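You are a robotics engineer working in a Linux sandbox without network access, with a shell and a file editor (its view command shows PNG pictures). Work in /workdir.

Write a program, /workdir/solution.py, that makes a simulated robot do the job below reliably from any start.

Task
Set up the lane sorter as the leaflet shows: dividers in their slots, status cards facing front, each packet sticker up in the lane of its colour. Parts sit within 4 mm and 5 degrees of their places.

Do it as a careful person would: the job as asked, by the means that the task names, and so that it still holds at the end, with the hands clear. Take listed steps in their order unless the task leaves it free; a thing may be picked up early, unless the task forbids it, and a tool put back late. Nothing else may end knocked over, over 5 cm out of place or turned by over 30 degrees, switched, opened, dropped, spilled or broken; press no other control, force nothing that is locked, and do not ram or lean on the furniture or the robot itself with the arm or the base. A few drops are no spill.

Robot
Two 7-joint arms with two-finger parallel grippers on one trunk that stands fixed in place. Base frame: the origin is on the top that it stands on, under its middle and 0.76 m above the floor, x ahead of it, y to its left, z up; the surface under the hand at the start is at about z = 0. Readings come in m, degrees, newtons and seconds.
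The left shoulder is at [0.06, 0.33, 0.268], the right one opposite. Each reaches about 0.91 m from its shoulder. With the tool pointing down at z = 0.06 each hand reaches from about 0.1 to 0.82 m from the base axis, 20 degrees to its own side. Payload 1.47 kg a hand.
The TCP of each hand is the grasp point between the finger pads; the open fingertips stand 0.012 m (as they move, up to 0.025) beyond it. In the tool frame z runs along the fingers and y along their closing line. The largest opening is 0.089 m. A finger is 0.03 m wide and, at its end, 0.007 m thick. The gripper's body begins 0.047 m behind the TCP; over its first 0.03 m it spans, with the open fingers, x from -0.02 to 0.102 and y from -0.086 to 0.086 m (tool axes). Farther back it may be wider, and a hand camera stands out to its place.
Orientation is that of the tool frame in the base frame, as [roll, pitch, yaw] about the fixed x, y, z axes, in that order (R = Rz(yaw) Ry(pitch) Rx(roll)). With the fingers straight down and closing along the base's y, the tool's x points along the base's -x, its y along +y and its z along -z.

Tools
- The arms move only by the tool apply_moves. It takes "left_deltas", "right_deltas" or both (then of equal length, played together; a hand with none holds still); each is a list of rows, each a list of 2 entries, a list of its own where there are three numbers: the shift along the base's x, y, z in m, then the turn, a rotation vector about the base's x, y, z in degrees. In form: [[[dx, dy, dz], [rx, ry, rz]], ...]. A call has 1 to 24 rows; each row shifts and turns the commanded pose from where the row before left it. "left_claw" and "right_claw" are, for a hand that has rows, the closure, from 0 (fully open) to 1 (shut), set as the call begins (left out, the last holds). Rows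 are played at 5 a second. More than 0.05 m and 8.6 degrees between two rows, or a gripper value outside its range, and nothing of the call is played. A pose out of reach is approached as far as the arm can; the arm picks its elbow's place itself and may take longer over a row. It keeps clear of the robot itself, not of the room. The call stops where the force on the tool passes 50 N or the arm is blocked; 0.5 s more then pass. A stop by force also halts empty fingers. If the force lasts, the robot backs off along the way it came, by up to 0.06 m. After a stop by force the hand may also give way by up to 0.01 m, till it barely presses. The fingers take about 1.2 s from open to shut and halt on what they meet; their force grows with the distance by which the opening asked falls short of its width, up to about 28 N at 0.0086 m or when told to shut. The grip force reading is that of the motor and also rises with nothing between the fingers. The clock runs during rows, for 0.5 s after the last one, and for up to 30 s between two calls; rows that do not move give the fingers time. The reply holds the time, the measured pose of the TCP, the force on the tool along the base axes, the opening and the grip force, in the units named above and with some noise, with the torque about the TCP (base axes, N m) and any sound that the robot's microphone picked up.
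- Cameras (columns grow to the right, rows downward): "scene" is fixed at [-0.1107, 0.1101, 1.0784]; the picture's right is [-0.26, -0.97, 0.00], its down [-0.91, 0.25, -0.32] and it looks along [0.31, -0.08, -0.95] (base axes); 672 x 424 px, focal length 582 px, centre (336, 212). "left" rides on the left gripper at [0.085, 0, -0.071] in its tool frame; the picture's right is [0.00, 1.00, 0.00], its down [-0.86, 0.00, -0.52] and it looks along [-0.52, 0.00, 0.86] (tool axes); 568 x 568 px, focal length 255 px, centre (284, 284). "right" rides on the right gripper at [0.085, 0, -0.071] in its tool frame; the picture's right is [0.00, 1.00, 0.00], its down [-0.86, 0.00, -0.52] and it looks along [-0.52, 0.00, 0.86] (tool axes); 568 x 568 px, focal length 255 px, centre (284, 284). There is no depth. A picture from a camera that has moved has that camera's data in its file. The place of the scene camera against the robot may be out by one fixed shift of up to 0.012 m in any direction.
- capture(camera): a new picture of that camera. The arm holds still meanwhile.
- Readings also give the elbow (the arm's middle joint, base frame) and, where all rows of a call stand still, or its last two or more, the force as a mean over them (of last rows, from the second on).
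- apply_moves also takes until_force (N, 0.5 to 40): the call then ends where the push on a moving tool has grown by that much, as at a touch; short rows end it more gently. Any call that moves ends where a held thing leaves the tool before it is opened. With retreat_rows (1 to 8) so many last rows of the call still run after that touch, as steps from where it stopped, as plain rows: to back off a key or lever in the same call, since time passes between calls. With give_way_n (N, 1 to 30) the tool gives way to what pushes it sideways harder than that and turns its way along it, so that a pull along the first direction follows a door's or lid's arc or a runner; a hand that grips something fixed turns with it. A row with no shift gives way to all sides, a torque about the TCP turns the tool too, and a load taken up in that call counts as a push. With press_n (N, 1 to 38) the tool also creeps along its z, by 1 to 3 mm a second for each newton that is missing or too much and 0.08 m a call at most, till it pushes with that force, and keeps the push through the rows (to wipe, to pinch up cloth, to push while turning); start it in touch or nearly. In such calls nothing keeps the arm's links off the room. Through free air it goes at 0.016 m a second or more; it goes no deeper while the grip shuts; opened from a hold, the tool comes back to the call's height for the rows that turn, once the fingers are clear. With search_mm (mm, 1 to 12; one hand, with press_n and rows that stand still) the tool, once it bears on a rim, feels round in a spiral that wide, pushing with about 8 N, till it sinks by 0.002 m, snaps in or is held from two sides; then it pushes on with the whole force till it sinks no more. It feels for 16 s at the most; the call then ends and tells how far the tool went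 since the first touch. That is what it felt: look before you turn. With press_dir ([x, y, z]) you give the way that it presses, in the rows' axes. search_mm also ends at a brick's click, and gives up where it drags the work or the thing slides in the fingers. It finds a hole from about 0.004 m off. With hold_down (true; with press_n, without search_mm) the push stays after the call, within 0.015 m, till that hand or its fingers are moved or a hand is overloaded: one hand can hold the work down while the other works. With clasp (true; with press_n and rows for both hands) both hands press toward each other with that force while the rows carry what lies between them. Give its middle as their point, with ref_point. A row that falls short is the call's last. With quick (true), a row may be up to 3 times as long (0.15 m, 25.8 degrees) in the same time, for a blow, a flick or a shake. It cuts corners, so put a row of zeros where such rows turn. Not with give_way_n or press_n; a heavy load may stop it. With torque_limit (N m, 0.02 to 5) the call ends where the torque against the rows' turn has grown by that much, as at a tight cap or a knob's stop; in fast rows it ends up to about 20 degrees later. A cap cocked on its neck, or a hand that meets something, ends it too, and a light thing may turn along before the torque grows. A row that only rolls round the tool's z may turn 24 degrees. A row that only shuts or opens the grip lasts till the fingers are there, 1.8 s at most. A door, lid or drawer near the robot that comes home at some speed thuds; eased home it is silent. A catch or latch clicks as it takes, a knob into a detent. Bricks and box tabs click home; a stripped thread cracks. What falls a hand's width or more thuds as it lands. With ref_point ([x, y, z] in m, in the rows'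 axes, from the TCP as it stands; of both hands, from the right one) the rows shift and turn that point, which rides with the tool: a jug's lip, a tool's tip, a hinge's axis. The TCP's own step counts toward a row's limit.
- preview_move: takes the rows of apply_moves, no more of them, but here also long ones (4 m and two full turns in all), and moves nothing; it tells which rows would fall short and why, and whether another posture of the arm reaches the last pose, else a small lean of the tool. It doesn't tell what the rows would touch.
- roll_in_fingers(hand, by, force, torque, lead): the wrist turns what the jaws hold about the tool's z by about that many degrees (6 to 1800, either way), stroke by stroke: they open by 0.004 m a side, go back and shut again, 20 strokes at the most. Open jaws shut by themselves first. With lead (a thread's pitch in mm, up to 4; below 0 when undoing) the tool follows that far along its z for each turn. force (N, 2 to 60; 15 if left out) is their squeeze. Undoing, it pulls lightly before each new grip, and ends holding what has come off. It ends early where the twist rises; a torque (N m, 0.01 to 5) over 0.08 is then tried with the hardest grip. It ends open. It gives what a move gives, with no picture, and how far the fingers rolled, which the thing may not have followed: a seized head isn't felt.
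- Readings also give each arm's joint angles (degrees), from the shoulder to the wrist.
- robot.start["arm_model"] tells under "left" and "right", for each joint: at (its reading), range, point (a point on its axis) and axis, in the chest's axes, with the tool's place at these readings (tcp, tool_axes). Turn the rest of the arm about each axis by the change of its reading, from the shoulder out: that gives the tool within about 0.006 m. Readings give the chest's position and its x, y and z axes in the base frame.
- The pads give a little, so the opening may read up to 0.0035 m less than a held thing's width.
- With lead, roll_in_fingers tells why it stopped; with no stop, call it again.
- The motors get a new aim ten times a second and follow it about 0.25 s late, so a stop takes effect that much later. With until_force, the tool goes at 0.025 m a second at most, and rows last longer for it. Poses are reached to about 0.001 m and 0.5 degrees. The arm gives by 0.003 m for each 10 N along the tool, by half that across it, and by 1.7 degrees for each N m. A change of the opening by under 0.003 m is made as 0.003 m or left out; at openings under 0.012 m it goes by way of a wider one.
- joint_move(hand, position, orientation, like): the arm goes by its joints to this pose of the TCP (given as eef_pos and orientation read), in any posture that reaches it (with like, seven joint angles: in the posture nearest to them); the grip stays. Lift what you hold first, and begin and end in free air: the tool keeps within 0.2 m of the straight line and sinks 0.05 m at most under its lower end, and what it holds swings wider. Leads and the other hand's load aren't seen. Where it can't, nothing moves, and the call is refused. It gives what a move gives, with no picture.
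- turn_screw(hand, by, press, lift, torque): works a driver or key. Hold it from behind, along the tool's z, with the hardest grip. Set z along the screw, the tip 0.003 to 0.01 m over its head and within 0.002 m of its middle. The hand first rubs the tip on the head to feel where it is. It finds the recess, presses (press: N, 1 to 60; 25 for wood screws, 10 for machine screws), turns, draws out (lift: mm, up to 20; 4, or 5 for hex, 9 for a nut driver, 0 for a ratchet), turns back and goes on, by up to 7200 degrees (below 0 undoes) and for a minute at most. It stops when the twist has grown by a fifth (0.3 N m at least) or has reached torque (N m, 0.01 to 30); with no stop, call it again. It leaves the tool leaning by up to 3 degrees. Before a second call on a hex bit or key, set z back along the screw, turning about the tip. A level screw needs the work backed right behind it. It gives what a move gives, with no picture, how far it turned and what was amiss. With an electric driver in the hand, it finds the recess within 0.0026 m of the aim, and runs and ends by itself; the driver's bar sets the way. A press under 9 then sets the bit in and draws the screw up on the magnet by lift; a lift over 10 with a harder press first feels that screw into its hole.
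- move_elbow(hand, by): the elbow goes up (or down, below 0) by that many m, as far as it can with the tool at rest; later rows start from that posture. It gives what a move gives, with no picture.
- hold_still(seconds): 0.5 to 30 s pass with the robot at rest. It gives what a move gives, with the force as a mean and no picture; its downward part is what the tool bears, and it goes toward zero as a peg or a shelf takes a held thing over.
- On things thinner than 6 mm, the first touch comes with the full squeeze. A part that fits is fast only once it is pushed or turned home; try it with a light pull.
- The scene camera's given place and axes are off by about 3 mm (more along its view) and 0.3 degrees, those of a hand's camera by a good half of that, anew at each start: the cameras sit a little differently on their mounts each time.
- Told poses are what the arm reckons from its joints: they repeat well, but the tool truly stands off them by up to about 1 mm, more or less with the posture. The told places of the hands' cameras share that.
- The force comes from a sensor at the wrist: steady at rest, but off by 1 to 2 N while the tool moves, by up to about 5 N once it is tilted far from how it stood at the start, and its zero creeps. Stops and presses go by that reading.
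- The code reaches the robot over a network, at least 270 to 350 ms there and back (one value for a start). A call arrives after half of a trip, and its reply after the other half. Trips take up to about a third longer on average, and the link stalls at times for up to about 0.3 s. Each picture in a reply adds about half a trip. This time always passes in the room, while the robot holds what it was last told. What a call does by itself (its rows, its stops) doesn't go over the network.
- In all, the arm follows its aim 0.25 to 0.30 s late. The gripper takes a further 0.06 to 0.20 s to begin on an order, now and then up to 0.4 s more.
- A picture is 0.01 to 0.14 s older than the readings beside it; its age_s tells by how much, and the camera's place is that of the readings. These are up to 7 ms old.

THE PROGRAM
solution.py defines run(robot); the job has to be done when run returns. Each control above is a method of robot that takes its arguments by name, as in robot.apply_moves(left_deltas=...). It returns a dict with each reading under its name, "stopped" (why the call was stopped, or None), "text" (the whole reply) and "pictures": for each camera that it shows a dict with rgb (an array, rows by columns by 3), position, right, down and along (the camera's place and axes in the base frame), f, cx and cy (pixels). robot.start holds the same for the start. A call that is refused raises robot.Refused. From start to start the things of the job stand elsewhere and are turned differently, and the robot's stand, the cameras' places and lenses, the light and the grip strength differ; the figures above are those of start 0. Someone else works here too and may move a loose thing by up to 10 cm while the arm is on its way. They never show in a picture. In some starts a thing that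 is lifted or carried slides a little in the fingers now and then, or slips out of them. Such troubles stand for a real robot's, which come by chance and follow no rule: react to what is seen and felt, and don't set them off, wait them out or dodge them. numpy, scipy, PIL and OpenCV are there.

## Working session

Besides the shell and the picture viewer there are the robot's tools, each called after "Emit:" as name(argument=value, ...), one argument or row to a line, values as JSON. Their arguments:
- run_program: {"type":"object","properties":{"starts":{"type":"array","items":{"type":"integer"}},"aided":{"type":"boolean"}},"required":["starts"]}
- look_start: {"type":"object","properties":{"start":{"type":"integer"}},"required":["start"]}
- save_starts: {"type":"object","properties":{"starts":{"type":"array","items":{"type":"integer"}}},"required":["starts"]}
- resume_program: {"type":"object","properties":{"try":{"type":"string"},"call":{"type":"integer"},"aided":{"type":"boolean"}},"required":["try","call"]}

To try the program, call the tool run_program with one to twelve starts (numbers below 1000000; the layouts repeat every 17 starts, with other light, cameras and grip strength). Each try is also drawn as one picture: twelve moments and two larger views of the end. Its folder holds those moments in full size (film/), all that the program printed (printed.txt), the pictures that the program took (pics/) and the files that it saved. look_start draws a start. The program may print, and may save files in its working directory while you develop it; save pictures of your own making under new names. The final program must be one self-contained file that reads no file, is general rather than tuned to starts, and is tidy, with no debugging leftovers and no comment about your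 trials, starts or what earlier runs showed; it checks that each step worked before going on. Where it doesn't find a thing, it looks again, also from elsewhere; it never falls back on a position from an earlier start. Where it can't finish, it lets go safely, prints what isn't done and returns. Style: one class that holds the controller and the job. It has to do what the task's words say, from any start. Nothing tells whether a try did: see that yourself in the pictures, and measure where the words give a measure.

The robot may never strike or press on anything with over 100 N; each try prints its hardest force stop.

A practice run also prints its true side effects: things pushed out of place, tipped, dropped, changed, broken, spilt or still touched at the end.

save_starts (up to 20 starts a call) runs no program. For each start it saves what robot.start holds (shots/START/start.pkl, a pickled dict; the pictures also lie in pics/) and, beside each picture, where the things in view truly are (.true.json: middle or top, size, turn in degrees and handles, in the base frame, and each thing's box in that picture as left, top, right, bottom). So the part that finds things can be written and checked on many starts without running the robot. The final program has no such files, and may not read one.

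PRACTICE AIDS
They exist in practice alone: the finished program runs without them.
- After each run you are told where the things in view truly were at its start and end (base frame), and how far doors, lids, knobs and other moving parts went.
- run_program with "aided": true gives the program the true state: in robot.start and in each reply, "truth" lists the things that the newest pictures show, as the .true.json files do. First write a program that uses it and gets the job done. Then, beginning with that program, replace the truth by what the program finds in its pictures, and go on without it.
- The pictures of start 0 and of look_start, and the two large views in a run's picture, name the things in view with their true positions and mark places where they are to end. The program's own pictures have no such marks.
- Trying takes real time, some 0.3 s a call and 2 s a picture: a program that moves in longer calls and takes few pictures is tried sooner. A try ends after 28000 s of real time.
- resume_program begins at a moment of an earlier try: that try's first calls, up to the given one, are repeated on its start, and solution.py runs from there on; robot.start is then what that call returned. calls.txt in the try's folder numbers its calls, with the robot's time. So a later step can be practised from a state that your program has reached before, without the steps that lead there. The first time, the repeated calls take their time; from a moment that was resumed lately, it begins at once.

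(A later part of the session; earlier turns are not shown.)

```bash
cd /workdir; sed -n 1010,1481p dev/core.py
```

```text
        hue = self.chroma(first) - self.chroma(second)
        tinted = np.linalg.norm(hue, axis=1) > 0.1
        hue[level] = (first - second)[level]
        hue /= np.linalg.norm(hue, axis=1, keepdims=True) + 1e-9
        shade = np.log(first.sum(1) / second.sum(1))
        weights = np.where(tinted[:, None], hue, np.where(shade < 0, -1, 1)[:, None] / 3)
        signed = tinted | (np.abs(shade) > 0.9)
        # What borders on black may lie in its shadow.
        sure = signed & (tinted | (np.minimum(first.max(1), second.max(1)) > 40))
        keep = (length > 0.25) & ~plain
        return Record(view=view, points=points[keep], normals=normals[keep],
                      weights=weights[keep], signed=signed[keep], sure=sure[keep],
                      axis=np.abs(thing.directions[seen][keep]).argmax(1))

    def edge_pixels(self, outline, pose):
        return self.project(outline.view, self.carry(pose, outline.points))

    def edge_strength(self, outline, pose, radius):
        """Contrast of the expected kind at half-pixel steps across each edge point."""
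        offsets = np.arange(-radius - 1, radius + 1.1, 0.5)
        line = (self.edge_pixels(outline, pose)[:, None]
                + offsets[:, None] * outline.normals[:, None])
        along = (outline.normals[:, ::-1] * (1, -1))[:, None]
        colours = sum(cv2.remap(outline.view.image, (line + step * along).astype(np.float32), None,
                                cv2.INTER_LINEAR) for step in (-1.5, 0, 1.5)) / 3
        profile = (colours * outline.weights[:, None]).sum(-1)
        level = colours.mean((1, 2))[:, None] + 25
        change = (profile[:, 4:] - profile[:, :-4]) / level
        return np.where(outline.signed[:, None], np.maximum(change, 0), np.abs(change))

    def nearest_edges(self, outline, pose, radius):
        """Offset (pixels) and strength of the picture's edge that goes with each edge point."""
        strength = self.edge_strength(outline, pose, radius + 0.5)
        before, middle, after = strength[:, :-2], strength[:, 1:-1], strength[:, 2:]
        offsets = np.arange(-radius, radius + 0.1, 0.5)
        peaks = middle * ((middle >= before) & (middle > after))
        best = (np.arange(len(peaks)), (peaks * np.exp(-(offsets / radius) ** 2)).argmax(1))
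        bend = np.minimum(before[best] - 2 * middle[best] + after[best], -1e-6)
        fraction = np.clip((before[best] - after[best]) / (2 * bend), -1, 1)
        return offsets[best[1]] + 0.5 * fraction, peaks[best]

    # ---- Finding and measuring -------------------------------------------------------------

    def shift(self, thing, free, steps):
        """A small move in the thing's frame; a step is a mm, or the turn that moves its end so."""
        size = np.abs(thing.corners).max() / MM
        values = np.zeros(6)
        values[list(free)] = steps
        return self.pose_mm(*values[:3], *np.degrees(values[3:] / size))

    def align(self, thing, view, free, reach):
        """Move the thing, by up to reach mm in three ways, to where its edges agree best."""
        outline, pose = self.outline(view, thing), self.where(thing)
        if len(outline.points) < 12:
            return
        free = free[:3]
        pixels = self.edge_pixels(outline, pose)
        rates = np.array([
            ((self.edge_pixels(outline, pose @ self.shift(thing, free, unit)) - pixels)
             * outline.normals).sum(1) for unit in np.eye(len(free))])
        trials = np.array(list(product(np.linspace(-reach, reach, 17), repeat=len(free))))
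        radius = int(min(reach * np.abs(rates).sum(0).max(), 30)) + 1
        strength = self.edge_strength(outline, pose, radius)
        votes = np.pad(strength / (strength + 0.15), ((0, 0), (1, 1)))
        columns = np.clip(2 * (trials @ rates + radius) + 1.5, 0, votes.shape[1] - 1).astype(int)
        scores = votes[np.arange(len(votes)), columns].mean(1)
        scores *= 1 - 0.03 * ((trials / reach) ** 2).sum(1)
        thing.local = thing.local @ self.shift(thing, free, trials[scores.argmax()])

    def refine(self, thing, views, free, hand=None, radii=RADII):
        """Fit the thing's pose, and a hand's camera mount if given, to the views' edges.

        Returns the share of the clear-cut edge points that found an edge, in the worst view.
        """
        outlines = [self.outline(view, thing) for view in views]
        outlines = [outline for outline in outlines if outline.sure.sum() >= 12]
        if len(outlines) < min(len(views), 2):
            return 0.0
        start = thing.local
        # The camera's turn about its line of sight cannot be told from the thing's own heading.
        values = np.r_[np.zeros(len(free)), np.delete(hand.mount, YAW) if hand else []]
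        stiffness = np.r_[np.full(len(free), 0.15), (0.3, 0.3, 0.3, 3, 3) if hand else []]

        def set_values(trial):
            thing.local = start @ self.shift(thing, free, trial[:len(free)])
            if hand:
                hand.mount = np.insert(trial[len(free):], YAW, 0)

        def across(outline):
            return (self.edge_pixels(outline, self.where(thing)) * outline.normals).sum(1)

        def misfit(trial, goals, weights):
            set_values(trial)
            errors = np.concatenate([across(outline) for outline in outlines]) - goals
            return np.r_[errors * weights, trial * stiffness]

        for radius in radii:
            found = [self.nearest_edges(each, self.where(thing), radius) for each in outlines]
            offsets, strengths = np.concatenate(found, axis=1)
            goals = np.concatenate([across(outline) for outline in outlines]) + offsets
            values = least_squares(misfit, values, loss='cauchy', f_scale=0.25 * radius,
                                   args=(goals, np.minimum(strengths / 0.15, 1)), max_nfev=12).x
            set_values(values)
        return min(self.agreement(outline, self.where(thing)) for outline in outlines)

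    def agreement(self, outline, pose):
        """Share of the clear-cut edge points that lie on an edge, each direction counting alike."""
        offsets, strengths = self.nearest_edges(outline, pose, 2)
        met = (np.abs(offsets) < 1.5) & (strengths > 0.05)
        counted = outline.sure | (outline.signed & met)
        overall = met[counted].mean()
        groups = [met[counted & (outline.axis == axis)] for axis in (X, Y, Z)]
        return min((group.sum() + 12 * overall) / (len(group) + 12) for group in groups)

    def fit(self, thing, view, free=(X, Y, YAW), reach=10):
        if reach > 12:
            self.align(thing, view, free, reach)
        self.align(thing, view, free, min(reach, 10))
        return self.refine(thing, [view], free)

    def fit_mount(self, hand, views):
        """Fit a camera's mount and the sorter's pose together; say whether all views agree."""
        before = self.base.local
        for depth in (0, 6, -6):
            hand.mount = np.array([0, 0, depth, 0, 0, 0], float)
            places = []
            for view in views:
                self.base.local = before
                self.fit(self.base, view, reach=12)
                places.append(self.base.local[:2, 3])
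            self.base.local = self.pose(*np.mean(places, 0), 0, self.angles(self.base.local)[0])
            self.refine(self.base, views, (X, Y, YAW), hand, WIDE_RADII)
            if self.refine(self.base, views, (X, Y, YAW), hand) > 0.75:
                return True
        self.base.local, hand.mount = before, np.zeros(6)
        return False

    def probe(self, thing, view, places, z):
        """How well the picture's colours suit the thing at each (x, y, yaw) at height z."""
        maps = self.colour_maps(view)
        turn = np.radians(places[:, 2:])
        cos, sin = np.cos(turn), np.sin(turn)
        scores = 1
        for key, weight, pairs in thing.probes:
            x, y, height = pairs.reshape(-1, 3).T
            points = np.stack(np.broadcast_arrays(places[:, :1] + cos * x - sin * y,
                                                  places[:, 1:2] + sin * x + cos * y,
                                                  height + z), axis=-1)
            values = self.lookup(maps[key], self.project(view, points))
            contrast = np.tanh(3 * (values[:, ::2] - values[:, 1::2]))
            count = len(pairs) - 0.6 * np.isnan(contrast).sum(1)
            scores = scores * np.maximum(np.nansum(contrast, axis=1) / count, 0.05) ** weight
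        return scores

    def likeness(self, thing, view, pose):
        place = np.r_[pose[:2, 3], self.angles(pose)[0]]
        return self.probe(thing, view, place[None], pose[Z, 3])[0]

    def search(self, thing, view, centre, half_range, z=0.0):
        """Look for the thing, in any heading, round a point; say whether it is found."""
        size = np.abs(thing.corners[:, :2]).max()
        step = np.array([0.007 + size / 30, 0.007 + size / 30, 8.0])
        offsets = np.arange(-half_range, half_range + step[0] / 2, step[0])
        places = np.array(list(product(centre[0] + offsets, centre[1] + offsets,
                                       np.arange(0, 360, step[2]))))
        scores = np.concatenate([self.probe(thing, view, chunk, z)
                                 for chunk in np.array_split(places, len(places) // 8000 + 1)])
        neighbours = np.array(list(product((0, -1, 1), repeat=3)))
        before, results = (thing.parent, thing.local), []
        thing.parent = None
        for _ in range(5):
            place = places[scores.argmax()]
            apart = np.abs(places - place)
            turn = np.minimum(apart[:, 2], 360 - apart[:, 2])
            scores[(apart[:, :2].max(1) < size / 2) & (turn < 40)] = -np.inf
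            for scale in (0.5, 0.5, 0.25, 0.25):
                trials = place + neighbours * step * scale
                place = trials[self.probe(thing, view, trials, z).argmax()]
            thing.local = self.pose(place[0], place[1], z, place[2])
            share = self.fit(thing, view, reach=8 + size / MM / 14)
            results.append((share, self.likeness(thing, view, thing.local), thing.local))
        share, score, thing.local = max(results, key=lambda result: sum(result[:2]))
        found = share > thing.agreement and score > 0.4 and share + score > 1
        if not found:
            thing.parent, thing.local = before
        return found

    def search_fallen(self, part, views, centre):
        """Pose of the middle, lying or leaning in any way, at which a part's outline suits best.

        A guess is x and y of the middle, the height of the lowest corner, yaw, pitch and roll.
        Many random guesses are sifted and improved on ever sharper maps of lines.
        """
        half = part.size / 2 - (MM if part.kind == 'divider' else 0)
        # The six edges that make the outline as seen from the corner (1, 1, 1).
        rim = half * np.array([[np.insert((side, -side), axis, step)
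                                for step in np.linspace(-0.8, 0.8, 6)]
                               for axis, side in product((X, Y, Z), (-1.0, 1.0))])
        weights = np.repeat(np.sqrt(np.maximum(half - MM, 0)), 2)

        def unpack(guesses):
            turns = Rotation.from_euler('ZYX', guesses[:, 3:], degrees=True).as_matrix()
            return turns, guesses[:, :3] + np.outer(np.abs(turns[:, Z]) @ half, (0, 0, 1))

        def rate(guesses, maps):
            turns, middles = unpack(guesses)
            sides = 0
            for view, lines in zip(views, maps):
                rays = ((self.camera(view)[:3, 3] - middles)[:, None] @ turns)[:, 0]
                mirror = np.sign(rays[:, None] * rays[:, (Z, Z, X, X, X, X), None])
                points = (rim * mirror[:, :, None]).reshape(len(turns), -1, 3)
                points = middles[:, None] + points @ turns.transpose(0, 2, 1)
                pixels = self.project(view, points).reshape(-1, *rim.shape[:2], 2)
                ways = self.direction(pixels[:, :, -1:] - pixels[:, :, :1])
                # Seen edge on, any single line would pass for a plate.
                facing = np.abs(rays) @ (part.width / part.size) / np.linalg.norm(rays, axis=1)
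                trust = np.minimum(0.35 + 2.5 * facing, 1)[:, None] / len(views)
                sides = sides + trust * self.lookup(lines, pixels, ways).mean(-1)
            behind, aside, _ = self.carry(np.linalg.inv(self.leaflet.local), middles).T
            off_leaflet = (behind < 0) | (np.abs(aside) > 0.21)
            return off_leaflet * (np.exp(np.average(np.log(sides + 0.1), 1, weights)) - 0.1)

        random = np.random.default_rng(int(views[0].image.sum()))
        highest = 0.085 if part.kind == 'packet' else 0.035
        guesses = random.uniform((*centre - 0.18, 0, 0, -45, 0),
                                 (*centre + 0.18, highest, 180, 45, 180), (300000, 6))
        sharp = [self.strange_lines(view, part) for view in views]
        for keep, radius in ((1500, 5), (300, 3), (60, 1), (20, 0)):
            disc = cv2.getStructuringElement(cv2.MORPH_ELLIPSE, (2 * radius + 1, 2 * radius + 1))
            maps = [np.dstack([cv2.GaussianBlur(cv2.dilate(line, disc), (0, 0), 0.7 + radius / 2)
                               for line in lines]) for lines in sharp]
            scores = np.concatenate([rate(chunk, maps) for chunk in np.array_split(guesses, 30)])
            guesses = guesses[np.argsort(-scores)[:keep]]
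            for _ in range(6):
                spread = (0.5 + radius) * np.linspace(0, 1.5, 9000 // keep)[:, None, None]
                trials = random.normal(guesses, spread * (MM, MM, MM, 0.7, 1, 2))
                trials[..., Z] = np.clip(trials[..., Z], 0, highest)
                scores = rate(trials.reshape(-1, 6), maps).reshape(-1, keep)
                guesses = trials[scores.argmax(0), np.arange(keep)]
        best = guesses[scores.max(0).argmax()]
        yaw, pitch, roll = best[YAW], best[PITCH], (best[ROLL] + 90) % 180 - 90
        # An edge that is all but level lies on something level.
        pitch, roll = (90 * round(angle / 90) if (angle + 3.5) % 90 < 7 else angle
                       for angle in (pitch, roll))
        return self.pose(*unpack(best[None])[1][0], yaw, pitch, roll), scores.max()

    def track(self, thing, view, free=(X, Y, YAW), reach=10, demand=0):
        """Fit the thing near where it was last; if it isn't there, change nothing."""
        before = thing.local
        found = self.fit(thing, view, free, reach) > max(thing.agreement, demand)
        if not found:
            thing.local = before
        return found

    def has_its_colour(self, card, view):
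        pixels = self.project(view, self.carry(self.where(card), card.mark))
        return np.nansum(self.lookup(self.colour_maps(view)[card.colour], pixels) - 0.1) > 0

    def orient(self, part, views, turns):
        """Give a part's model that one of these turns with which its sticker or print shows.

        Where it shows with none, return those with which it would be out of sight.
        """
        measure = self.sticker_contrast if part.kind == 'packet' else self.print_contrast
        before, scores = part.local, []
        for turn in turns:
            part.local = before @ turn
            contrasts = [contrast for view in views for contrast in measure(part, view)]
            scores.append(np.mean(contrasts) if len(contrasts) >= 3 else 1)
        best = turns[np.argmax(scores)]
        part.local = before @ best
        return [np.linalg.inv(best) @ turn for turn, score in zip(turns, scores)
                if score == max(scores) == 1]

    def rows_in_sight(self, part, view, rows):
        """The pixels of what is in sight of each of these rows of points on a part."""
        return [self.project(view, row[self.unhidden(view, row)])
                for row in self.carry(self.where(part), rows)]

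    def sticker_contrast(self, packet, view):
        """Row by row, how clearly the sticker and the label show; over 1, they are there."""
        maps = self.colour_maps(view)
        for sticker, label in zip(*(self.rows_in_sight(packet, view, packet.mark * (end, 1, 1))
                                    for end in (1, -1))):
            if min(len(sticker), len(label)) > 20:
                tints = [self.lookup(maps[packet.colour], row).mean() for row in (sticker, label)]
                covered = 1 - self.lookup(maps['kraft'], label).mean()
                yield min((tints[0] - tints[1]) / 0.1, covered / 0.6)

    def print_contrast(self, card, view):
        """Row by row, how clearly the print shows; over 1, it is there."""
        for row in self.rows_in_sight(card, view, card.mark):
            if len(row) > 30:
                brightness = self.lookup(view.image, row).max(1)
                # Strokes are narrow and get filled in; broad shadows are left as they are.
                filled = grey_closing(brightness, 15) + 1e-3
                yield np.mean(1 - brightness / filled) / PRINT_CONTRAST

    # ---- Moving ----------------------------------------------------------------------------

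    def take_readings(self, readings):
        """Keep the hands' state; raise if one of them has lost what it held."""
        for hand in (self.left, self.right):
            tool = Rotation.from_euler('xyz', readings[f'{hand.side}_orientation'], degrees=True)
            hand.local = np.eye(4)
            hand.local[:3, :3] = tool.as_matrix() @ TOOL_DOWN
            hand.local[:3, 3] = readings[f'{hand.side}_eef_pos']
            hand.opening = readings[f'{hand.side}_finger_gap']
            hand.joints = readings[f'{hand.side}_joint angles']
        for hand in (self.left, self.right):
            if hand.load is not None and not self.holds(hand):
                self.attach(hand.load, None)
                hand.load = None
                raise RuntimeError('it slipped out of the fingers')

    def level(self, pose, z=None, rise=0.0):
        """The hand's pose with the jaws level, at height z or raised by so much."""
        height = pose[Z, 3] + rise if z is None else z
        return self.pose(*pose[:2, 3], height, *self.angles(pose)[:2])

    @staticmethod
    def wrist_angle(hand, stance):
        """What the last joint reads at a stance while the elbow is up."""
        bearing = np.arctan2(stance[Y] - hand.sign * SHOULDER_Y, stance[X] - SHOULDER_X)
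        return hand.sign * (stance[YAW] - np.degrees(bearing)) - 180

    def stance(self, hand, pose, wrist):
        """A pose as (x, y, z, yaw, pitch, roll), its yaw wound to bring the wrist near an angle."""
        stance = np.r_[pose[:3, 3], self.angles(pose)]
        stance[YAW] += hand.sign * 360 * round((wrist - self.wrist_angle(hand, stance)) / 360)
        return stance

    def strain(self, hand, pose):
        """How awkward a pose is: with the wrist wound up, or drawn in close to the shoulder."""
        wrist = self.wrist_angle(hand, self.stance(hand, pose, WRIST_MIDDLE))
        x, y, _ = self.carry(pose, np.array([0, 0, 0.25]))
        cramped = max(0.195 - np.hypot(x - SHOULDER_X, y - hand.sign * SHOULDER_Y), 0)
        return 0.05 * abs(wrist) + max(abs(wrist - WRIST_MIDDLE) - 110, 0) + 3000 * cramped

    @staticmethod
    def route(start, end):
        """Stances that lead from one to another: up, out into the open, across, in, and down."""
        across = np.linalg.norm(end[:2] - start[:2])
        turn = abs(end[YAW] - start[YAW])
        if across < 0.004 and turn < 2:
            return [start, end]
        stances = [np.r_[each[:2], max(each[Z], CARRY_Z), each[3:]] for each in (start, end)]
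        if across > 0.12 or turn > 30:
            stances[1:1] = [np.r_[max(each[X], OPEN_X), each[1:]] for each in stances]
        route = [start]
        for stance in stances:
            if all((np.abs(stance - other) > (0.004, 0.004, 0.004, 2, 2, 2)).any()
                   for other in (route[-1], end)):
                route.append(stance)
        return [*route, end]

    def rows(self, start, end, step, turn=8):
        """Rows of at most so many m and degrees that lead from one stance to another."""
        change = end - start
        count = int(max(np.linalg.norm(change[:3]) / step, np.linalg.norm(change[3:]) / turn)) + 1
        poses = [self.pose(*stance) for stance in np.linspace(start, end, count + 1)]
        return [[(after[:3, 3] - before[:3, 3]).tolist(),
                 Rotation.from_matrix(after[:3, :3] @ before[:3, :3].T)
                 .as_rotvec(degrees=True).tolist()] for before, after in zip(poses, poses[1:])]

    def plan(self, hand, goal):
        """The route to a pose, winding the wrist the better way, and whether the arm can do it."""
        start = self.stance(hand, hand.local, hand.joints[6])
        ends = [self.stance(hand, goal, wrist) for wrist in (-100, 100)]
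        wrists = {round(self.wrist_angle(hand, end)): end for end in ends}
        usable = [wrist for wrist in wrists if abs(wrist - WRIST_MIDDLE) < 205]
        usable.sort(key=lambda wrist: abs(wrist - WRIST_MIDDLE) + abs(wrist - hand.joints[6]) / 10)
        routes = [self.route(start, wrists[wrist]) for wrist in usable]
        for route in routes:
            rows = [row for leg in zip(route, route[1:]) for row in self.rows(*leg, 1, 90)]
            if 'fall short' not in self.robot.preview_move(**{f'{hand.side}_deltas': rows})['text']:
                return route, True
        return routes[0], False

    def go(self, hand, stance, step=0.04, opening=None, **options):
        """Go straight to a stance; return why the robot stopped, if it did."""
        rows = self.rows(self.stance(hand, hand.local, hand.joints[6]), stance, step)
        if opening is not None:
            options[f'{hand.side}_claw'] = float(np.clip(1 - opening / FULL_OPENING, 0, 1))
        for first in range(0, len(rows), 24):
            options[f'{hand.side}_deltas'] = rows[first:first + 24]
            reply = self.robot.apply_moves(**options)
            self.take_readings(reply)
            if reply['stopped']:
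                return reply['stopped']
        return None

    def move(self, hand, goal, **options):
        """Go straight to a pose that is near."""
        return self.go(hand, self.stance(hand, goal, hand.joints[6]), **options)

    def is_at(self, hand, goal):
        distance, turn = self.difference(hand.local, goal)
        return distance < 0.004 and turn < 2

    def expect(self, hand, goal):
        """If the hand has not got to a pose, give up the grip that is being tried."""
        if not self.is_at(hand, goal):
            self.failed_grips.add((hand.side, id(self.part.grip)))
            raise RuntimeError('the hand did not get where it should')

    def come_over(self, hand, goal, clearance, opening=None):
        """Come straight down through free air to stand so high over a pose."""
        above, near = self.level(goal, CARRY_Z), self.level(goal, rise=clearance)
        self.travel(hand, above, opening)
        self.expect(hand, above)
        self.move(hand, near, step=0.025)
        self.expect(hand, near)

    def reach_down(self, hand, goal, opening):
        """Come along the fingers to a pose; say whether a touch ended that early."""
        above = goal @ self.pose(z=APPROACH)
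        self.travel(hand, above, opening)
        self.expect(hand, above)
        return self.feel_down(hand, goal, 3)

    def feel_down(self, hand, goal, force):
        """Go slowly to a pose; say whether the hand touched something on the way."""
        touched = self.move(hand, goal, step=0.005, until_force=force)
        if not touched:
            self.expect(hand, goal)
        return bool(touched)

    def travel(self, hand, goal, opening=None):
        """Take the hand as near as it gets to a pose, over everything that stands on the table."""
        route, _ = self.plan(hand, goal)
        for start, stance in zip(route, route[1:]):
            last_and_high = stance is route[-1] and start[Z] > CARRY_Z - 0.01
            stopped = self.go(hand, stance, opening=opening if last_and_high else None)
            if stopped and 'force' in stopped:
                raise RuntimeError(f'the {hand.side} arm met something on its way')
            twisted = abs(hand.joints[2]) > 70 and abs(self.wrist_angle(hand, stance)) < 130
            if (twisted and stance[X] >= OPEN_X) or not self.is_at(hand, self.pose(*stance)):
                self.change_posture(hand, stance)
        if opening is not None and abs(hand.opening - opening) > 0.003:
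            self.set_opening(hand, opening)

    def change_posture(self, hand, stance):
        """Try to get to a stance by the joints, well above the table, with the elbow up."""
        high = max(stance[Z], 0.3)
        self.move(hand, self.pose(z=high - hand.local[Z, 3]) @ hand.local)
        wrist = self.wrist_angle(hand, stance)
        like = [wrist + 180 - hand.sign * stance[YAW], -25, 0, hand.joints[3], 0, 75,
                np.clip(wrist, -170, 170)]
        tool = Rotation.from_matrix(self.pose(*stance)[:3, :3] @ TOOL_DOWN)
        with suppress(self.robot.Refused):
            self.take_readings(self.robot.joint_move(
                hand=hand.side, position=[float(stance[X]), float(stance[Y]), float(high)],
                orientation=tool.as_euler('xyz', degrees=True).tolist(),
                like=[float(angle) for angle in like]))
        self.move(hand, self.pose(*stance))

    def park(self, hand):
        goal = self.pose(0.3, hand.sign * 0.5, 0.4, hand.sign * 170)
        if not self.is_at(hand, goal):
            self.travel(hand, goal)

    def other(self, hand):
        return self.right if hand is self.left else self.left

    def use(self, hand):
        """Make room for this hand by parking the other."""
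        self.park(self.other(hand))


def run(robot):
    LaneSorterJob(robot).run()
```

```bash
cd /workdir; cat dev/wrap.py; cat dev/mk.sh dev/build.sh dev/dl.sh; ls runs/042_start14 runs/042_start14/film
```

```text
import pickle, time, traceback
np.set_printoptions(precision=1, suppress=True, linewidth=200)


class Spy:
    def __init__(s, robot): s._r = robot; s.truth = robot.start.get('truth'); s.last = robot.start; s.n = 0; s.pic = None
    def __getattr__(s, k):
        f = getattr(s._r, k)
        if not callable(f) or k == 'Refused': return f
        def g(**kw):
            s.n += 1
            r = f(**kw)
            if k == 'capture': s.truth = r.get('truth'); s.pic = r['pictures'][kw['camera']]
            elif k != 'preview_move': s.last = r
            elif 'fall short' in r['text']: s.log('PREVIEW', r['text'][:330].replace('\n', ' '))
            return r
        return g


class Dev(LaneSorterJob):
    def __init__(s, robot):
        s.f = open('log.txt', 'w'); s.shots = []; s.depth = 0
        super().__init__(Spy(robot)); s.robot.log = s.log
    def log(s, *a): print(f"[{s.robot.n} {s.robot.last.get('time_s', 0):.0f}s]", *a, file=s.f, flush=True)
    def things(s): return [s.base, s.rack, s.leaflet, *s.parts]
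    def state(s):
        nm = lambda p: None if p is None else getattr(p, 'name', None) or p.side
        return {t.name: (nm(t.parent), t.local, getattr(t, 'seat', None), getattr(t, 'done', None)) for t in s.things()}, (s.left.mount.copy(), s.right.mount.copy())
    def look(s, hand):
        v = super().look(hand); v.index = len(s.shots); v.truth = s.robot.truth
        pic = dict(s.robot.pic)
        rd = {k: x for k, x in s.robot.last.items() if k not in ('pictures', 'text', 'truth', 'arm_model')}
        s.shots.append(['', hand.side, pic, rd, s.robot.truth, s.state()])
        return v
    def terr(s, thing, truth):
        if not truth or thing.local is None: return ''
        n = thing.name
        n = ('lane sorter base' if n == 'sorter base' else 'divider rack' if n == 'rack' else 'short lane divider' if 'divider' in n
             else n.replace(' card', ' status card').replace(' packet', '-stickered packet'))
        P = s.where(thing); c = [t for t in truth if t['name'] == n]
        if not c: return ''
        mid = s.carry(P, (thing.corners.min(0) + thing.corners.max(0)) / 2)
        t = min(c, key=lambda t: np.linalg.norm(np.subtract(t['centre'], mid)))
        d = (mid - t['centre']) @ P[:3, :3] * 1000
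        dy = (s.angles(P)[0] - t['yaw'] - 90 + 180) % 360 - 180
        return f'err {d} {dy:.1f}'
    def fit(s, thing, view, free=(X, Y, YAW), reach=10):
        b = thing.local; a = super().fit(thing, view, free, reach)
        D = np.linalg.inv(b) @ thing.local
        s.log('  ' * s.depth, f'fit #{view.index} {thing.name} {a:.2f} d', np.r_[D[:3, 3] * 1000, s.angles(D)], s.terr(thing, view.truth))
        return a
    def search_fallen(s, part, views, centre):
        P, sc = super().search_fallen(part, views, centre); k = part.parent, part.local; part.parent, part.local = None, P @ np.linalg.inv(part.middle)
        T = [t for v in views for t in v.truth or []]
        s.log('  ' * s.depth, f'fallen #{views[0].index} {sc:.2f}', s.carry(np.linalg.inv(s.base.local) @ P, np.zeros(3)) * 1000, s.angles(np.linalg.inv(s.base.local) @ P), s.terr(part, T).rsplit(' ', 1)[0]); part.parent, part.local = k
        return P, sc
    def best_way(s, hand, ways):
        w = super().best_way(hand, ways)
        s.log('  ' * s.depth, 'way', len(ways), w and (w.hand.side, 'open', round(getattr(w, 'opening', 0) * 1000), (w.goal[:3, 3] * 1000).round(), s.angles(w.goal).round())); return w
    def probe(s, *a):
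        r = super().probe(*a); s.score = r.max(); return r
    def go(s, hand, stance, step=0.04, opening=None, **o):
        try:
            r = super().go(hand, stance, step, opening, **o)
        finally:
            L = s.robot.last; txt = L['text']
            s.log('  ' * s.depth, 'go', hand.side[0], np.r_[stance[:3] * 1000, stance[3:]].round(), 'off', (hand.local[:3, 3] - stance[:3]) * 1000, f'gap {hand.opening*1000:.1f}',
                  'F', np.array(L[f'{hand.side}_force']), 'q', np.array(hand.joints).round().astype(int), f"ez {L[f'{hand.side}_elbow'][2]:.2f}", (np.array(L[f'{hand.side}_elbow'][:2])*100).astype(int), (L['stopped'] or '')[:70], ' '.join(l for l in txt.split('\n') if 'heard' in l))
        return r
    def run(s):
        try:
            super().run()
            if s.robot.truth is not None:
                s.robot.capture(camera='scene'); s.final(s.robot.truth)
        except Exception:
            s.log(traceback.format_exc()); print(traceback.format_exc()[-600:])
        finally:
            pickle.dump(s.shots, open('shots.pkl', 'wb'))
    def final(s, T):
        b = [t for t in T if t['name'] == 'lane sorter base'][0]
        B = s.pose(b['centre'][0], b['centre'][1], 0, b['yaw'] + 90) @ s.pose(-0.001); o = []
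        for p in s.parts:
            if not hasattr(p, 'seat'): continue
            k = p.parent, p.local; p.parent, p.local = None, B @ p.seat
            o.append(p.name[0] + p.name.split()[1][0] + ':' + s.terr(p, T)[4:].replace('  ', ' ')); p.parent, p.local = k
        s.log('FINAL', *o)


def _traced(name):
    def g(s, *a, **k):
        lab = ' '.join(getattr(x, 'name', None) or getattr(x, 'side', '') for x in a if isinstance(x, Record))
        s.log('  ' * s.depth + '>', name, lab); s.depth += 1
        try:
            r = getattr(LaneSorterJob, name)(s, *a, **k)
            if name in ('search', 'check', 'is_seated', 'inspect', 'read_leaflet'): s.log('  ' * s.depth + '<', name, r)
            if name == 'calibrate': s.log('  mount', a[0].mount.round(2).tolist())
            return r
        except Exception as e:
            s.log('  ' * s.depth + '!', name, e); raise
        finally: s.depth -= 1
    setattr(Dev, name, g)


for _n in 'calibrate read_leaflet install pick place check is_seated inspect finish seek search show take_stock put_back change_posture find_fallen take_up hand_over drag_clear'.split(): _traced(_n)


def run(robot):
    Dev(robot).run()
#!/bin/bash
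# mk.sh seed lo hi
cd /workdir; dev/build.sh; cat dev/core.py dev/wrap.py dev/drop2.py > solution.py
sed -i "s/^SEED = 0/SEED = $1/; s/LO, HI = .*/LO, HI = $2, $3/" solution.py
#!/bin/bash
cd /workdir
if [ "$1" = final ]; then cp dev/core.py solution.py; else cat dev/core.py dev/wrap.py > solution.py; fi
python -c "import ast;ast.parse(open('solution.py').read())" && awk 'length>100{print FILENAME": "FNR" too long"}' dev/core.py
#!/bin/bash
for r in /workdir/runs/$1*; do echo == $(basename $r); grep -E 'DROP|fallen #|way |in hand|FINAL|AFTER|^\[[0-9]* [0-9]*s\]   +! (pick|place|take_up|find_fallen|locate)' $r/log.txt | grep -v 'slipped out' | sed 's/  */ /g; s/ [0-9]*s\]/]/' | cut -c1-130; done
runs/042_start14:
calls.txt
film
film.png
log.txt
pics
printed.txt
shots.pkl
solution.py

runs/042_start14/film:
00_0s.png
01_53s.png
02_91s.png
03_147s.png
04_224s.png
05_354s.png
06_489s.png
07_720s.png
08_850s.png
09_1049s.png
10_1226s.png
11_1397s.png
```

```bash
cd /workdir; awk -F'[][ ]' '$2>=625 && $2<=840' runs/042_start14/log.txt | sed 's/  */ /g' | cut -c1-210 | grep -v "fit #" | head -190; cat runs/042_start14/printed.txt | cut -c1-250 | tail -30
```

```text
[625 943s] go l [301. 392. 74. 184. 0. 0.] off [-0.1 -0.1 -0.1] gap 2.7 F [-0.5 -0.2 0.6] q [ -7 -29 -10 172 -7 37 -6] ez 0.55 [-3 32] 
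[626 945s] go l [300. 392. 109. 184. 0. 0.] off [ 0.3 -0.6 0.3] gap 2.7 F [-0.4 0.3 0.2] q [ -7 -36 -9 169 -7 47 -5] ez 0.54 [-7 32] 
[628 947s] go l [301. 392. 220. 184. 0. 0.] off [-0.9 0.2 -0.4] gap 2.7 F [-0.3 0.2 -0.1] q [ -6 -47 -6 156 -5 71 -5] ez 0.51 [-11 31] 
[629 951s] go l [287. -46. 220. 43. 0. 0.] off [0.3 0.1 0. ] gap 2.7 F [-0.3 0.4 0. ] q [ 46 -5 12 124 1 61 -79] ez 0.56 [ 6 30] 
[630 952s] go l [287. -46. 220. 43. -2. -2.] off [ 0.5 0.5 -0.4] gap 2.7 F [-0.3 0.2 0.1] q [ 46 -6 13 125 -1 60 -76] ez 0.56 [ 6 30] 
[630 952s] DROP divider 3 0.83
[631 954s] go l [287. -76. 220. 43. 0. 0.] off [-0.2 -0.1 0. ] gap 30.0 F [-0.4 0.2 0.8] q [ 47 0 14 119 0 62 -76] ez 0.56 [ 8 28] 
[631 954s] > put_back left
[631 954s] > put_back right
[631 954s] > seek left rack
[633 957s] go l [307. 296. 340. 20. 0. 0.] off [-1.1 0.1 -0.3] gap 30.0 F [-0.7 0.1 0.6] q [ 37 -48 -18 135 -13 92 -135] ez 0.50 [-7 45] 
[635 958s] > search rack 
[635 958s] < search True
[637 965s] go l [308. 257. 220. 180. 0. 0.] off [-0.8 1. -0.5] gap 30.0 F [-0.7 0. 0.4] q [ -5 -46 18 154 13 71 3] ez 0.51 [-11 29] 
[639 966s] > take_stock 
[641 969s] go l [308. 317. 220. 150. 0. 0.] off [-0. 0.1 -0.5] gap 30.0 F [-0.9 0.4 0.5] q [ -2 -47 3 156 3 71 -30] ez 0.51 [-11 32] 
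[643 970s] > take_stock 
[645 974s] go l [308. 217. 220. 90. 0. 0.] off [ 0.7 -0.3 0.3] gap 30.0 F [-0.3 0.2 0.2] q [ 21 -40 3 153 2 68 -68] ez 0.52 [-8 38] 
[647 976s] > take_stock 
[647 976s] > pick left divider 3
[651 981s] go l [300. 330. 220. 179. 0. 0.] off [-0.3 0.2 -0.1] gap 30.0 F [-0.5 0. 0. ] q [-10 -49 8 157 6 72 -7] ez 0.50 [-12 29] 
[653 982s] > put_back left
[653 982s] > put_back right
[653 982s] > seek left rack
[655 988s] go l [308. 296. 340. 20. 0. 0.] off [0.3 0.5 0.4] gap 30.0 F [-0.6 0.1 0.2] q [ 38 -48 -19 135 -14 92 -135] ez 0.50 [-7 45] 
[657 989s] > search rack 
[657 989s] < search True
[659 996s] go l [308. 257. 220. 180. 0. 0.] off [-0.5 -0.5 0.1] gap 30.0 F [-0.8 0. -0.1] q [ -4 -46 18 154 13 71 4] ez 0.51 [-11 30] 
[661 998s] > take_stock 
[663 1000s] go l [308. 317. 220. 150. 0. 0.] off [ 0.6 -0.3 -0.2] gap 30.0 F [-0.3 -0.1 0.4] q [ -1 -46 3 156 2 70 -30] ez 0.51 [-11 32] 
[665 1002s] > take_stock 
[667 1005s] go l [308. 217. 220. 90. 0. 0.] off [-0.2 0.7 -0.1] gap 30.0 F [-0.8 0.4 0.2] q [ 22 -40 2 153 2 68 -67] ez 0.53 [-8 38] 
[669 1006s] > take_stock 
[669 1006s] > pick left divider 3
[673 1012s] go l [299. 329. 220. 179. 0. 0.] off [0.5 0.2 0.3] gap 30.0 F [-0.7 0. 0.6] q [ -9 -50 7 157 6 72 -7] ez 0.50 [-12 29] 
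[675 1013s] > put_back left
[675 1013s] > put_back right
[675 1013s] > seek left rack
[677 1019s] go l [307. 296. 340. 20. 0. 0.] off [ 0. -0.2 -0.1] gap 30.0 F [-0.9 -0.3 0. ] q [ 39 -49 -19 135 -14 92 -134] ez 0.50 [-7 46] 
[679 1020s] > search rack 
[679 1020s] < search True
[681 1027s] go l [308. 257. 220. 180. 0. 0.] off [-0.8 0.1 -0.1] gap 30.0 F [-0.6 0.2 0.5] q [ -3 -46 17 154 13 71 4] ez 0.51 [-11 30] 
[683 1028s] > take_stock 
[685 1031s] go l [308. 317. 220. 150. 0. 0.] off [ 0. 0.1 -0.7] gap 30.0 F [-1. -0.1 0.1] q [ 0 -46 3 156 2 70 -29] ez 0.51 [-11 32] 
[687 1032s] > take_stock 
[689 1036s] go l [308. 217. 220. 90. 0. 0.] off [0.1 0.2 0.3] gap 30.0 F [-0.4 0.5 0.4] q [ 22 -40 2 153 2 68 -67] ez 0.53 [-7 38] 
[691 1037s] > take_stock 
[691 1037s] > pick left divider 3
[695 1042s] go l [300. 330. 220. 180. 0. 0.] off [-0.2 1. 0.4] gap 30.0 F [-0.8 0.2 0.1] q [ -8 -50 7 157 6 72 -6] ez 0.50 [-12 29] 
[697 1044s] > find_fallen left divider 3
[699 1046s] go l [300. 389. 250. 210. 0. 0.] off [-0.3 0.6 0.3] gap 88.5 F [-0.4 -0.1 -0.1] q [-22 -47 6 151 5 76 11] ez 0.51 [-10 25] 
[703 1052s] go l [300. 389. 250. 120. 0. 0.] off [-0.2 0. -0.1] gap 88.5 F [-0.8 0.1 0. ] q [ 3 -48 -12 151 -10 77 -63] ez 0.50 [-12 35] 
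[707 1058s] go l [300. 389. 250. 30. 0. 0.] off [ 0. -0.1 0.2] gap 88.5 F [-0.5 -0.2 0.3] q [ 26 -56 -29 150 -24 82 -138] ez 0.47 [-12 44] 
[709 1059s] > search yellow packet 
[709 1059s] < search False
[709 1059s] > search blue packet 
[709 1059s] < search False
[709 1059s] > search green packet 
[709 1059s] < search False
[709 1059s] > search red packet 
[709 1059s] < search False
[709 1059s] fallen #110 0.41 [-124.6 -541.3 57.3] [162.2 -4.5 -12.8] err [-17.9 448.8 114.4]
[711 1073s] go l [260. 437. 250. 195. 0. 0.] off [ 0.3 0.5 -0.2] gap 88.5 F [-0.4 -0.1 0.4] q [-25 -53 -3 154 -2 78 -10] ez 0.49 [-12 24] 
[715 1078s] go l [260. 437. 250. 105. 0. 0.] off [0.3 0.9 0.1] gap 88.5 F [-0.4 0.1 0.2] q [ 1 -57 -21 153 -17 82 -84] ez 0.47 [-15 35] 
[719 1084s] go l [260. 437. 250. 15. 0. 0.] off [ 0.5 -0.5 -0.4] gap 88.5 F [-0.3 0. 0.3] q [ 26 -68 -35 151 -32 92 -155] ez 0.42 [-15 47] 
[721 1085s] > search yellow packet 
[721 1085s] < search False
[721 1085s] > search blue packet 
[721 1085s] < search False
[721 1085s] > search green packet 
[721 1085s] < search False
[721 1085s] > search red packet 
[721 1085s] < search False
[721 1085s] fallen #113 0.38 [-131.8 -536.7 1.8] [162.6 0. 90. ] err [ -2.5 -45.2 -460.3]
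[721 1085s] > take_up left divider 3
[723 1085s] way 30 ('left', 'open', 79, array([295., 508., 11.]), array([179., -0., 0.]))
[725 1100s] go l [295. 508. 220. 179. -0. 0.] off [-0.5 -0.1 0.3] gap 88.5 F [-0.9 0. 0.5] q [-15 -37 -19 149 -12 67 -27] ez 0.53 [-7 31] 
[726 1101s] go l [295. 508. 161. 179. -0. 0.] off [-0.6 -0.6 0.2] gap 78.5 F [-0.4 -0.2 0.3] q [-15 -33 -22 156 -14 55 -27] ez 0.54 [-5 31] 
[728 1108s] go l [295. 508. 11. 179. -0. 0.] off [-0.2 -0.4 32.7] gap 78.5 F [-1.3 -0.2 1.1] q [-13 -11 -27 164 -12 26 -30] ez 0.56 [ 4 35] stopped in row 3 (left hand): the force on the tool changed by as much
[729 1109s] go l [295. 508. 48. 179. 0. -0.] off [-0.1 0. -0.1] gap 78.5 F [-0.8 -0.1 0.2] q [-13 -12 -27 164 -12 27 -30] ez 0.56 [ 3 34] 
[730 1111s] go l [294. 508. 48. 179. 0. -0.] off [-0.1 0. -0.1] gap 52.5 F [-0.6 0. 0.1] q [-13 -12 -27 164 -12 27 -30] ez 0.56 [ 3 34] 
[731 1112s] go l [294. 508. 48. 179. 0. -0.] off [0.1 0. 0. ] gap 78.5 F [-0.7 -0.1 0.1] q [-13 -12 -27 164 -12 27 -30] ez 0.56 [ 3 34] 
[733 1114s] ! take_up the grip missed
[733 1114s] > put_back left
[733 1114s] > put_back right
[733 1114s] > seek left rack
[735 1117s] go l [294. 508. 220. 179. 0. -0.] off [-0.5 -0.5 0.2] gap 78.5 F [-0.5 0.4 0. ] q [-15 -38 -19 150 -12 67 -27] ez 0.53 [-7 30] 
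[736 1122s] go l [307. 296. 340. 20. 0. 0.] off [ 1.1 -0.1 0.4] gap 78.5 F [-0.1 -0.1 0.1] q [ 41 -49 -20 135 -15 92 -133] ez 0.50 [-7 46] 
[738 1123s] > search rack 
[738 1123s] < search True
[740 1130s] go l [307. 257. 220. 180. 0. 0.] off [-1.5 0.3 0.3] gap 78.5 F [-0.6 -0.1 0.3] q [ -1 -46 15 155 11 71 6] ez 0.51 [-11 31] 
[742 1131s] > take_stock 
[744 1134s] go l [308. 317. 220. 150. 0. 0.] off [-0.4 0.8 -0.2] gap 78.5 F [-0.7 0. -0.4] q [ 2 -47 1 156 0 70 -28] ez 0.51 [-11 33] 
[746 1136s] > take_stock 
[748 1139s] go l [308. 217. 220. 90. 0. 0.] off [ 0.3 -0.2 0.2] gap 78.5 F [-0.3 -0.2 0.3] q [ 25 -40 0 153 0 68 -66] ez 0.53 [-7 39] 
[750 1141s] > take_stock 
[750 1141s] > check left divider 3
[752 1145s] go l [278. -77. 220. 16. 0. 0.] off [-0.1 -1.4 -0.1] gap 78.5 F [-0.4 0.4 0. ] q [ 48 -1 13 119 0 62 -102] ez 0.56 [ 8 28] 
[754 1146s] > is_seated divider 3 
[754 1146s] < is_seated False
[754 1146s] < check False
[754 1146s] > find_fallen left divider 3
[757 1154s] go l [260. 437. 250. 210. 0. 0.] off [ 0.6 1.4 -0.1] gap 88.5 F [-0.5 0. 0. ] q [-19 -52 -7 154 -6 79 8] ez 0.49 [-13 27] 
[761 1159s] go l [260. 437. 250. 120. 0. 0.] off [-0.2 0.1 0.3] gap 88.5 F [-0.2 0. -0.2] q [ 6 -58 -24 153 -20 84 -64] ez 0.46 [-16 37] 
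[765 1165s] go l [260. 437. 250. 30. 0. 0.] off [-0.5 0.3 0.3] gap 88.5 F [-0.3 -0.3 0.2] q [ 31 -72 -37 151 -34 95 -136] ez 0.40 [-15 49] 
[767 1166s] > search yellow packet 
[767 1166s] < search False
[767 1166s] > search blue packet 
[767 1166s] < search False
[767 1166s] > search green packet 
[767 1166s] < search False
[767 1166s] > search red packet 
[767 1166s] < search False
[767 1166s] fallen #122 0.42 [-128.1 -543.1 56.3] [-17.4 3.6 8.6] err [ 12.2 -458.7 79.4]
[767 1166s] > take_up left divider 3
[769 1166s] way 42 ('left', 'open', 17, array([246., 520., 91.]), array([177., 4., 9.]))
[771 1180s] go l [260. 543. 239. 177. 4. 9.] off [0.3 0.7 1.2] gap 88.7 F [-0.4 -0.4 1.5] q [ -6 -42 -38 143 -16 76 -35] ez 0.51 [-10 34] 
[772 1182s] go l [238. 543. 239. 177. 4. 9.] off [-0.8 -0.4 -2.1] gap 17.3 F [-0.7 0. 0. ] q [ -9 -46 -38 145 -17 78 -36] ez 0.50 [-12 33] 
[774 1190s] go l [246. 520. 91. 177. 4. 9.] off [ 0.2 1.7 -0.5] gap 17.3 F [-0.3 -0.4 0.2] q [ -6 -33 -51 163 -23 47 -36] ez 0.53 [-7 35] 
[775 1191s] go l [246. 522. 90. 177. 4. 9.] off [-0.4 -0. -1.1] gap 17.3 F [-0.8 -0.3 -0.2] q [ -6 -33 -51 163 -23 47 -36] ez 0.53 [-7 35] 
[776 1192s] go l [246. 522. 89. 177. 4. 9.] off [-0.1 -0.1 -0.5] gap 2.7 F [-1.2 -0.3 0.2] q [ -6 -33 -51 163 -23 47 -36] ez 0.53 [-7 35] 
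[777 1195s] go l [244. 526. 148. 177. 3. 9.] off [ 0.1 -0.5 1. ] gap 2.7 F [-0.8 -0.2 -2.5] q [ -9 -41 -43 157 -21 61 -35] ez 0.51 [-10 34] 
[777 1195s] > place left divider 3
[779 1197s] go l [244. 526. 220. 177. 3. 9.] off [ 0.4 1. -0.2] gap 2.7 F [-0.7 -0.1 -2.2] q [ -9 -46 -37 149 -17 74 -34] ez 0.50 [-12 33] 
[780 1198s] go l [260. 526. 220. 177. 3. 9.] off [ 0.5 -0.4 0.5] gap 2.7 F [-1.2 0. -2.5] q [ -7 -44 -36 148 -16 73 -33] ez 0.51 [-11 33] 
[781 1203s] go l [ 284. -135. 220. 195. 0. 0.] off [0.1 0.6 0.7] gap 9.2 F [-0.5 2.4 -1.2] q [ 12 17 59 106 -16 66 92] ez 0.54 [15 26] 
[781 1203s] ! place it slipped out of the fingers
[781 1203s] > put_back left
[781 1203s] > put_back right
[781 1203s] > seek left rack
[783 1208s] go l [308. 296. 340. 20. 0. 0.] off [ 0.3 -0.6 -0.7] gap 34.0 F [ 2.7 -0.2 -2.3] q [ 26 -48 -10 137 -9 88 -141] ez 0.50 [-10 41] 
[783 1208s] > change_posture left
[784 1210s] go l [308. 296. 340. 20. -2. -0.] off [-0.3 0. 0.8] gap 33.5 F [ 2.2 -1.2 -2.4] q [ 26 -48 -10 137 -9 89 -141] ez 0.50 [-10 41] 
[786 1212s] go l [308. 296. 340. 20. 0. 0.] off [1.4 0.5 1.5] gap 32.5 F [ 5. -0.5 -2. ] q [ 26 -47 -11 136 -9 89 -140] ez 0.51 [-9 41] 
[788 1213s] > search rack 
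[788 1213s] < search True
[790 1220s] go l [308. 257. 220. 180. 0. 0.] off [-2.8 -2.1 -2.5] gap 3.2 F [-0.7 0. -1.8] q [-12 -52 24 157 21 71 -6] ez 0.49 [-13 26] 
[790 1220s] > change_posture left
[791 1221s] go l [305. 255. 300. 176. 3. 1.] off [-0.3 0.6 -0.2] gap 2.7 F [-0.6 0.2 -2.3] q [-14 -52 20 144 17 84 -6] ez 0.49 [-12 26] 
[793 1225s] go l [308. 257. 220. 180. 0. 0.] off [-0.1 0.3 -0.7] gap 2.7 F [ 0. 0. -0.2] q [ 15 -43 1 154 1 70 16] ez 0.52 [-9 37] 
[795 1226s] > take_stock 
[797 1229s] go l [308. 317. 220. 150. 0. 0.] off [-0.4 -0.9 0.4] gap 2.7 F [-0.7 -0.1 -1.8] q [ 18 -47 -12 155 -10 72 -17] ez 0.51 [-10 39] 
[799 1230s] > take_stock 
[801 1234s] go l [308. 217. 220. 90. 0. 0.] off [-0.1 0.3 -0.2] gap 3.2 F [ 0. -0.2 -1.8] q [ 41 -42 -14 152 -10 68 -56] ez 0.52 [-4 44] 
[803 1235s] > take_stock 
[803 1235s] > check left divider 3
[805 1240s] go l [269. -77. 220. 195. 0. 0.] off [ 0.5 -1.2 0.1] gap 3.2 F [-0.7 -0.4 -1.4] q [ 36 -2 26 121 2 61 76] ez 0.56 [ 7 28] 
[807 1242s] > seek left sorter base
[809 1246s] go l [260. -43. 340. 20. 0. 0.] off [ 3.9 -13.8 -48.3] gap 0.0 F [-0.4 0. 0.1] q [ 40 -9 21 115 3 73 -29] ez 0.56 [ 5 31] stopped in row 14 (left hand): the held thing left the tool; the comma 
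[809 1246s] > change_posture left
[810 1248s] go l [264. -57. 340. 92. 0. -0.] off [-0.5 -0.9 0.1] gap 0.0 F [-0.6 0. 0. ] q [ 40 -9 21 107 3 80 -29] ez 0.56 [ 5 31] 
[812 1252s] go l [260. -43. 340. 20. 0. 0.] off [ 0. -0.3 -0.5] gap 0.0 F [-0.8 0.2 -0.1] q [ 62 -10 0 110 0 81 -98] ez 0.57 [ 5 33] 
[814 1253s] > search sorter base 
[814 1253s] < search False
[816 1259s] go l [260. -43. 300. 110. 0. 0.] off [-0.1 0.2 0.3] gap 0.0 F [-0.6 -0.2 -0.1] q [ 53 -11 8 116 2 74 -10] ez 0.57 [ 5 32] 
[818 1260s] > search sorter base 
[818 1260s] < search True
[820 1264s] go l [ 260. -106. 220. 174. 0. 0.] off [ 0.2 -1.4 0.7] gap 0.0 F [-0.2 -0.1 0.1] q [ 52 3 14 115 -1 63 60] ez 0.56 [ 9 27] 
[821 1266s] go l [ 174. -106. 220. 174. 0. 0.] off [-0.3 0.9 0.2] gap 0.0 F [-0.4 -0.1 -0.1] q [ 56 -3 19 122 1 61 69] ez 0.56 [ 6 29] 
[823 1267s] > is_seated divider 3 
[823 1267s] < is_seated False
[823 1267s] < check False
[823 1267s] > find_fallen left divider 3
[825 1270s] go l [ 260. -105. 220. 174. 0. -0.] off [-0.2 -0.4 -0.3] gap 0.0 F [-0.5 -0.3 -0.2] q [ 51 2 15 116 -1 62 60] ez 0.56 [ 8 27] 
[826 1272s] go l [ 285. -134. 250. 210. 0. 0.] off [-0. 0.4 -0.1] gap 88.7 F [-0.7 0.1 0. ] q [ 51 8 14 104 -2 68 96] ez 0.55 [10 25] 
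[830 1278s] go l [ 285. -134. 250. 120. 0. 0.] off [ 0.1 0.8 -0.4] gap 88.7 F [-0.7 -0.3 -0.2] q [ 45 8 20 104 -3 69 6] ez 0.55 [11 25] 
[834 1283s] go l [ 285. -134. 250. 30. 0. 0.] off [-0.1 0.4 -0.5] gap 88.7 F [-0.9 0.1 -0.2] q [ 45 8 21 104 -3 68 -84] ez 0.55 [11 25] 
[836 1285s] > search yellow packet 
[836 1285s] < search False
[836 1285s] > search blue packet 
[836 1285s] < search False
[836 1285s] > search green packet 
[836 1285s] < search False
[836 1285s] > search red packet 
[836 1285s] < search False
[836 1285s] fallen #133 0.67 [-12. 102.9 16.1] [-57.8 0. 90. ] err [-0.1 0.1 -0.1]
[838 1298s] go l [ 260. -175. 250. 195. 0. 0.] off [-0.6 -0.5 -0.7] gap 88.7 F [-0.7 -0.3 0.1] q [58 14 11 97 -3 70 85] ez 0.54 [11 22] 
Lanes from left to right: yellow, blue, green, red
The divider 1: it slipped out of the fingers.
The divider 1: it needed more room.
The divider 1: it needed more room.
The divider 1: it needed more room.
The divider 2: it slipped out of the fingers.
The divider 2: it needed more room.
The divider 2: it needed more room.
The divider 3: it slipped out of the fingers.
The divider 3: it does not stand ready for the left hand.
The divider 3: it does not stand ready for the left hand.
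The divider 3: the grip missed.
The divider 3: it slipped out of the fingers.
```

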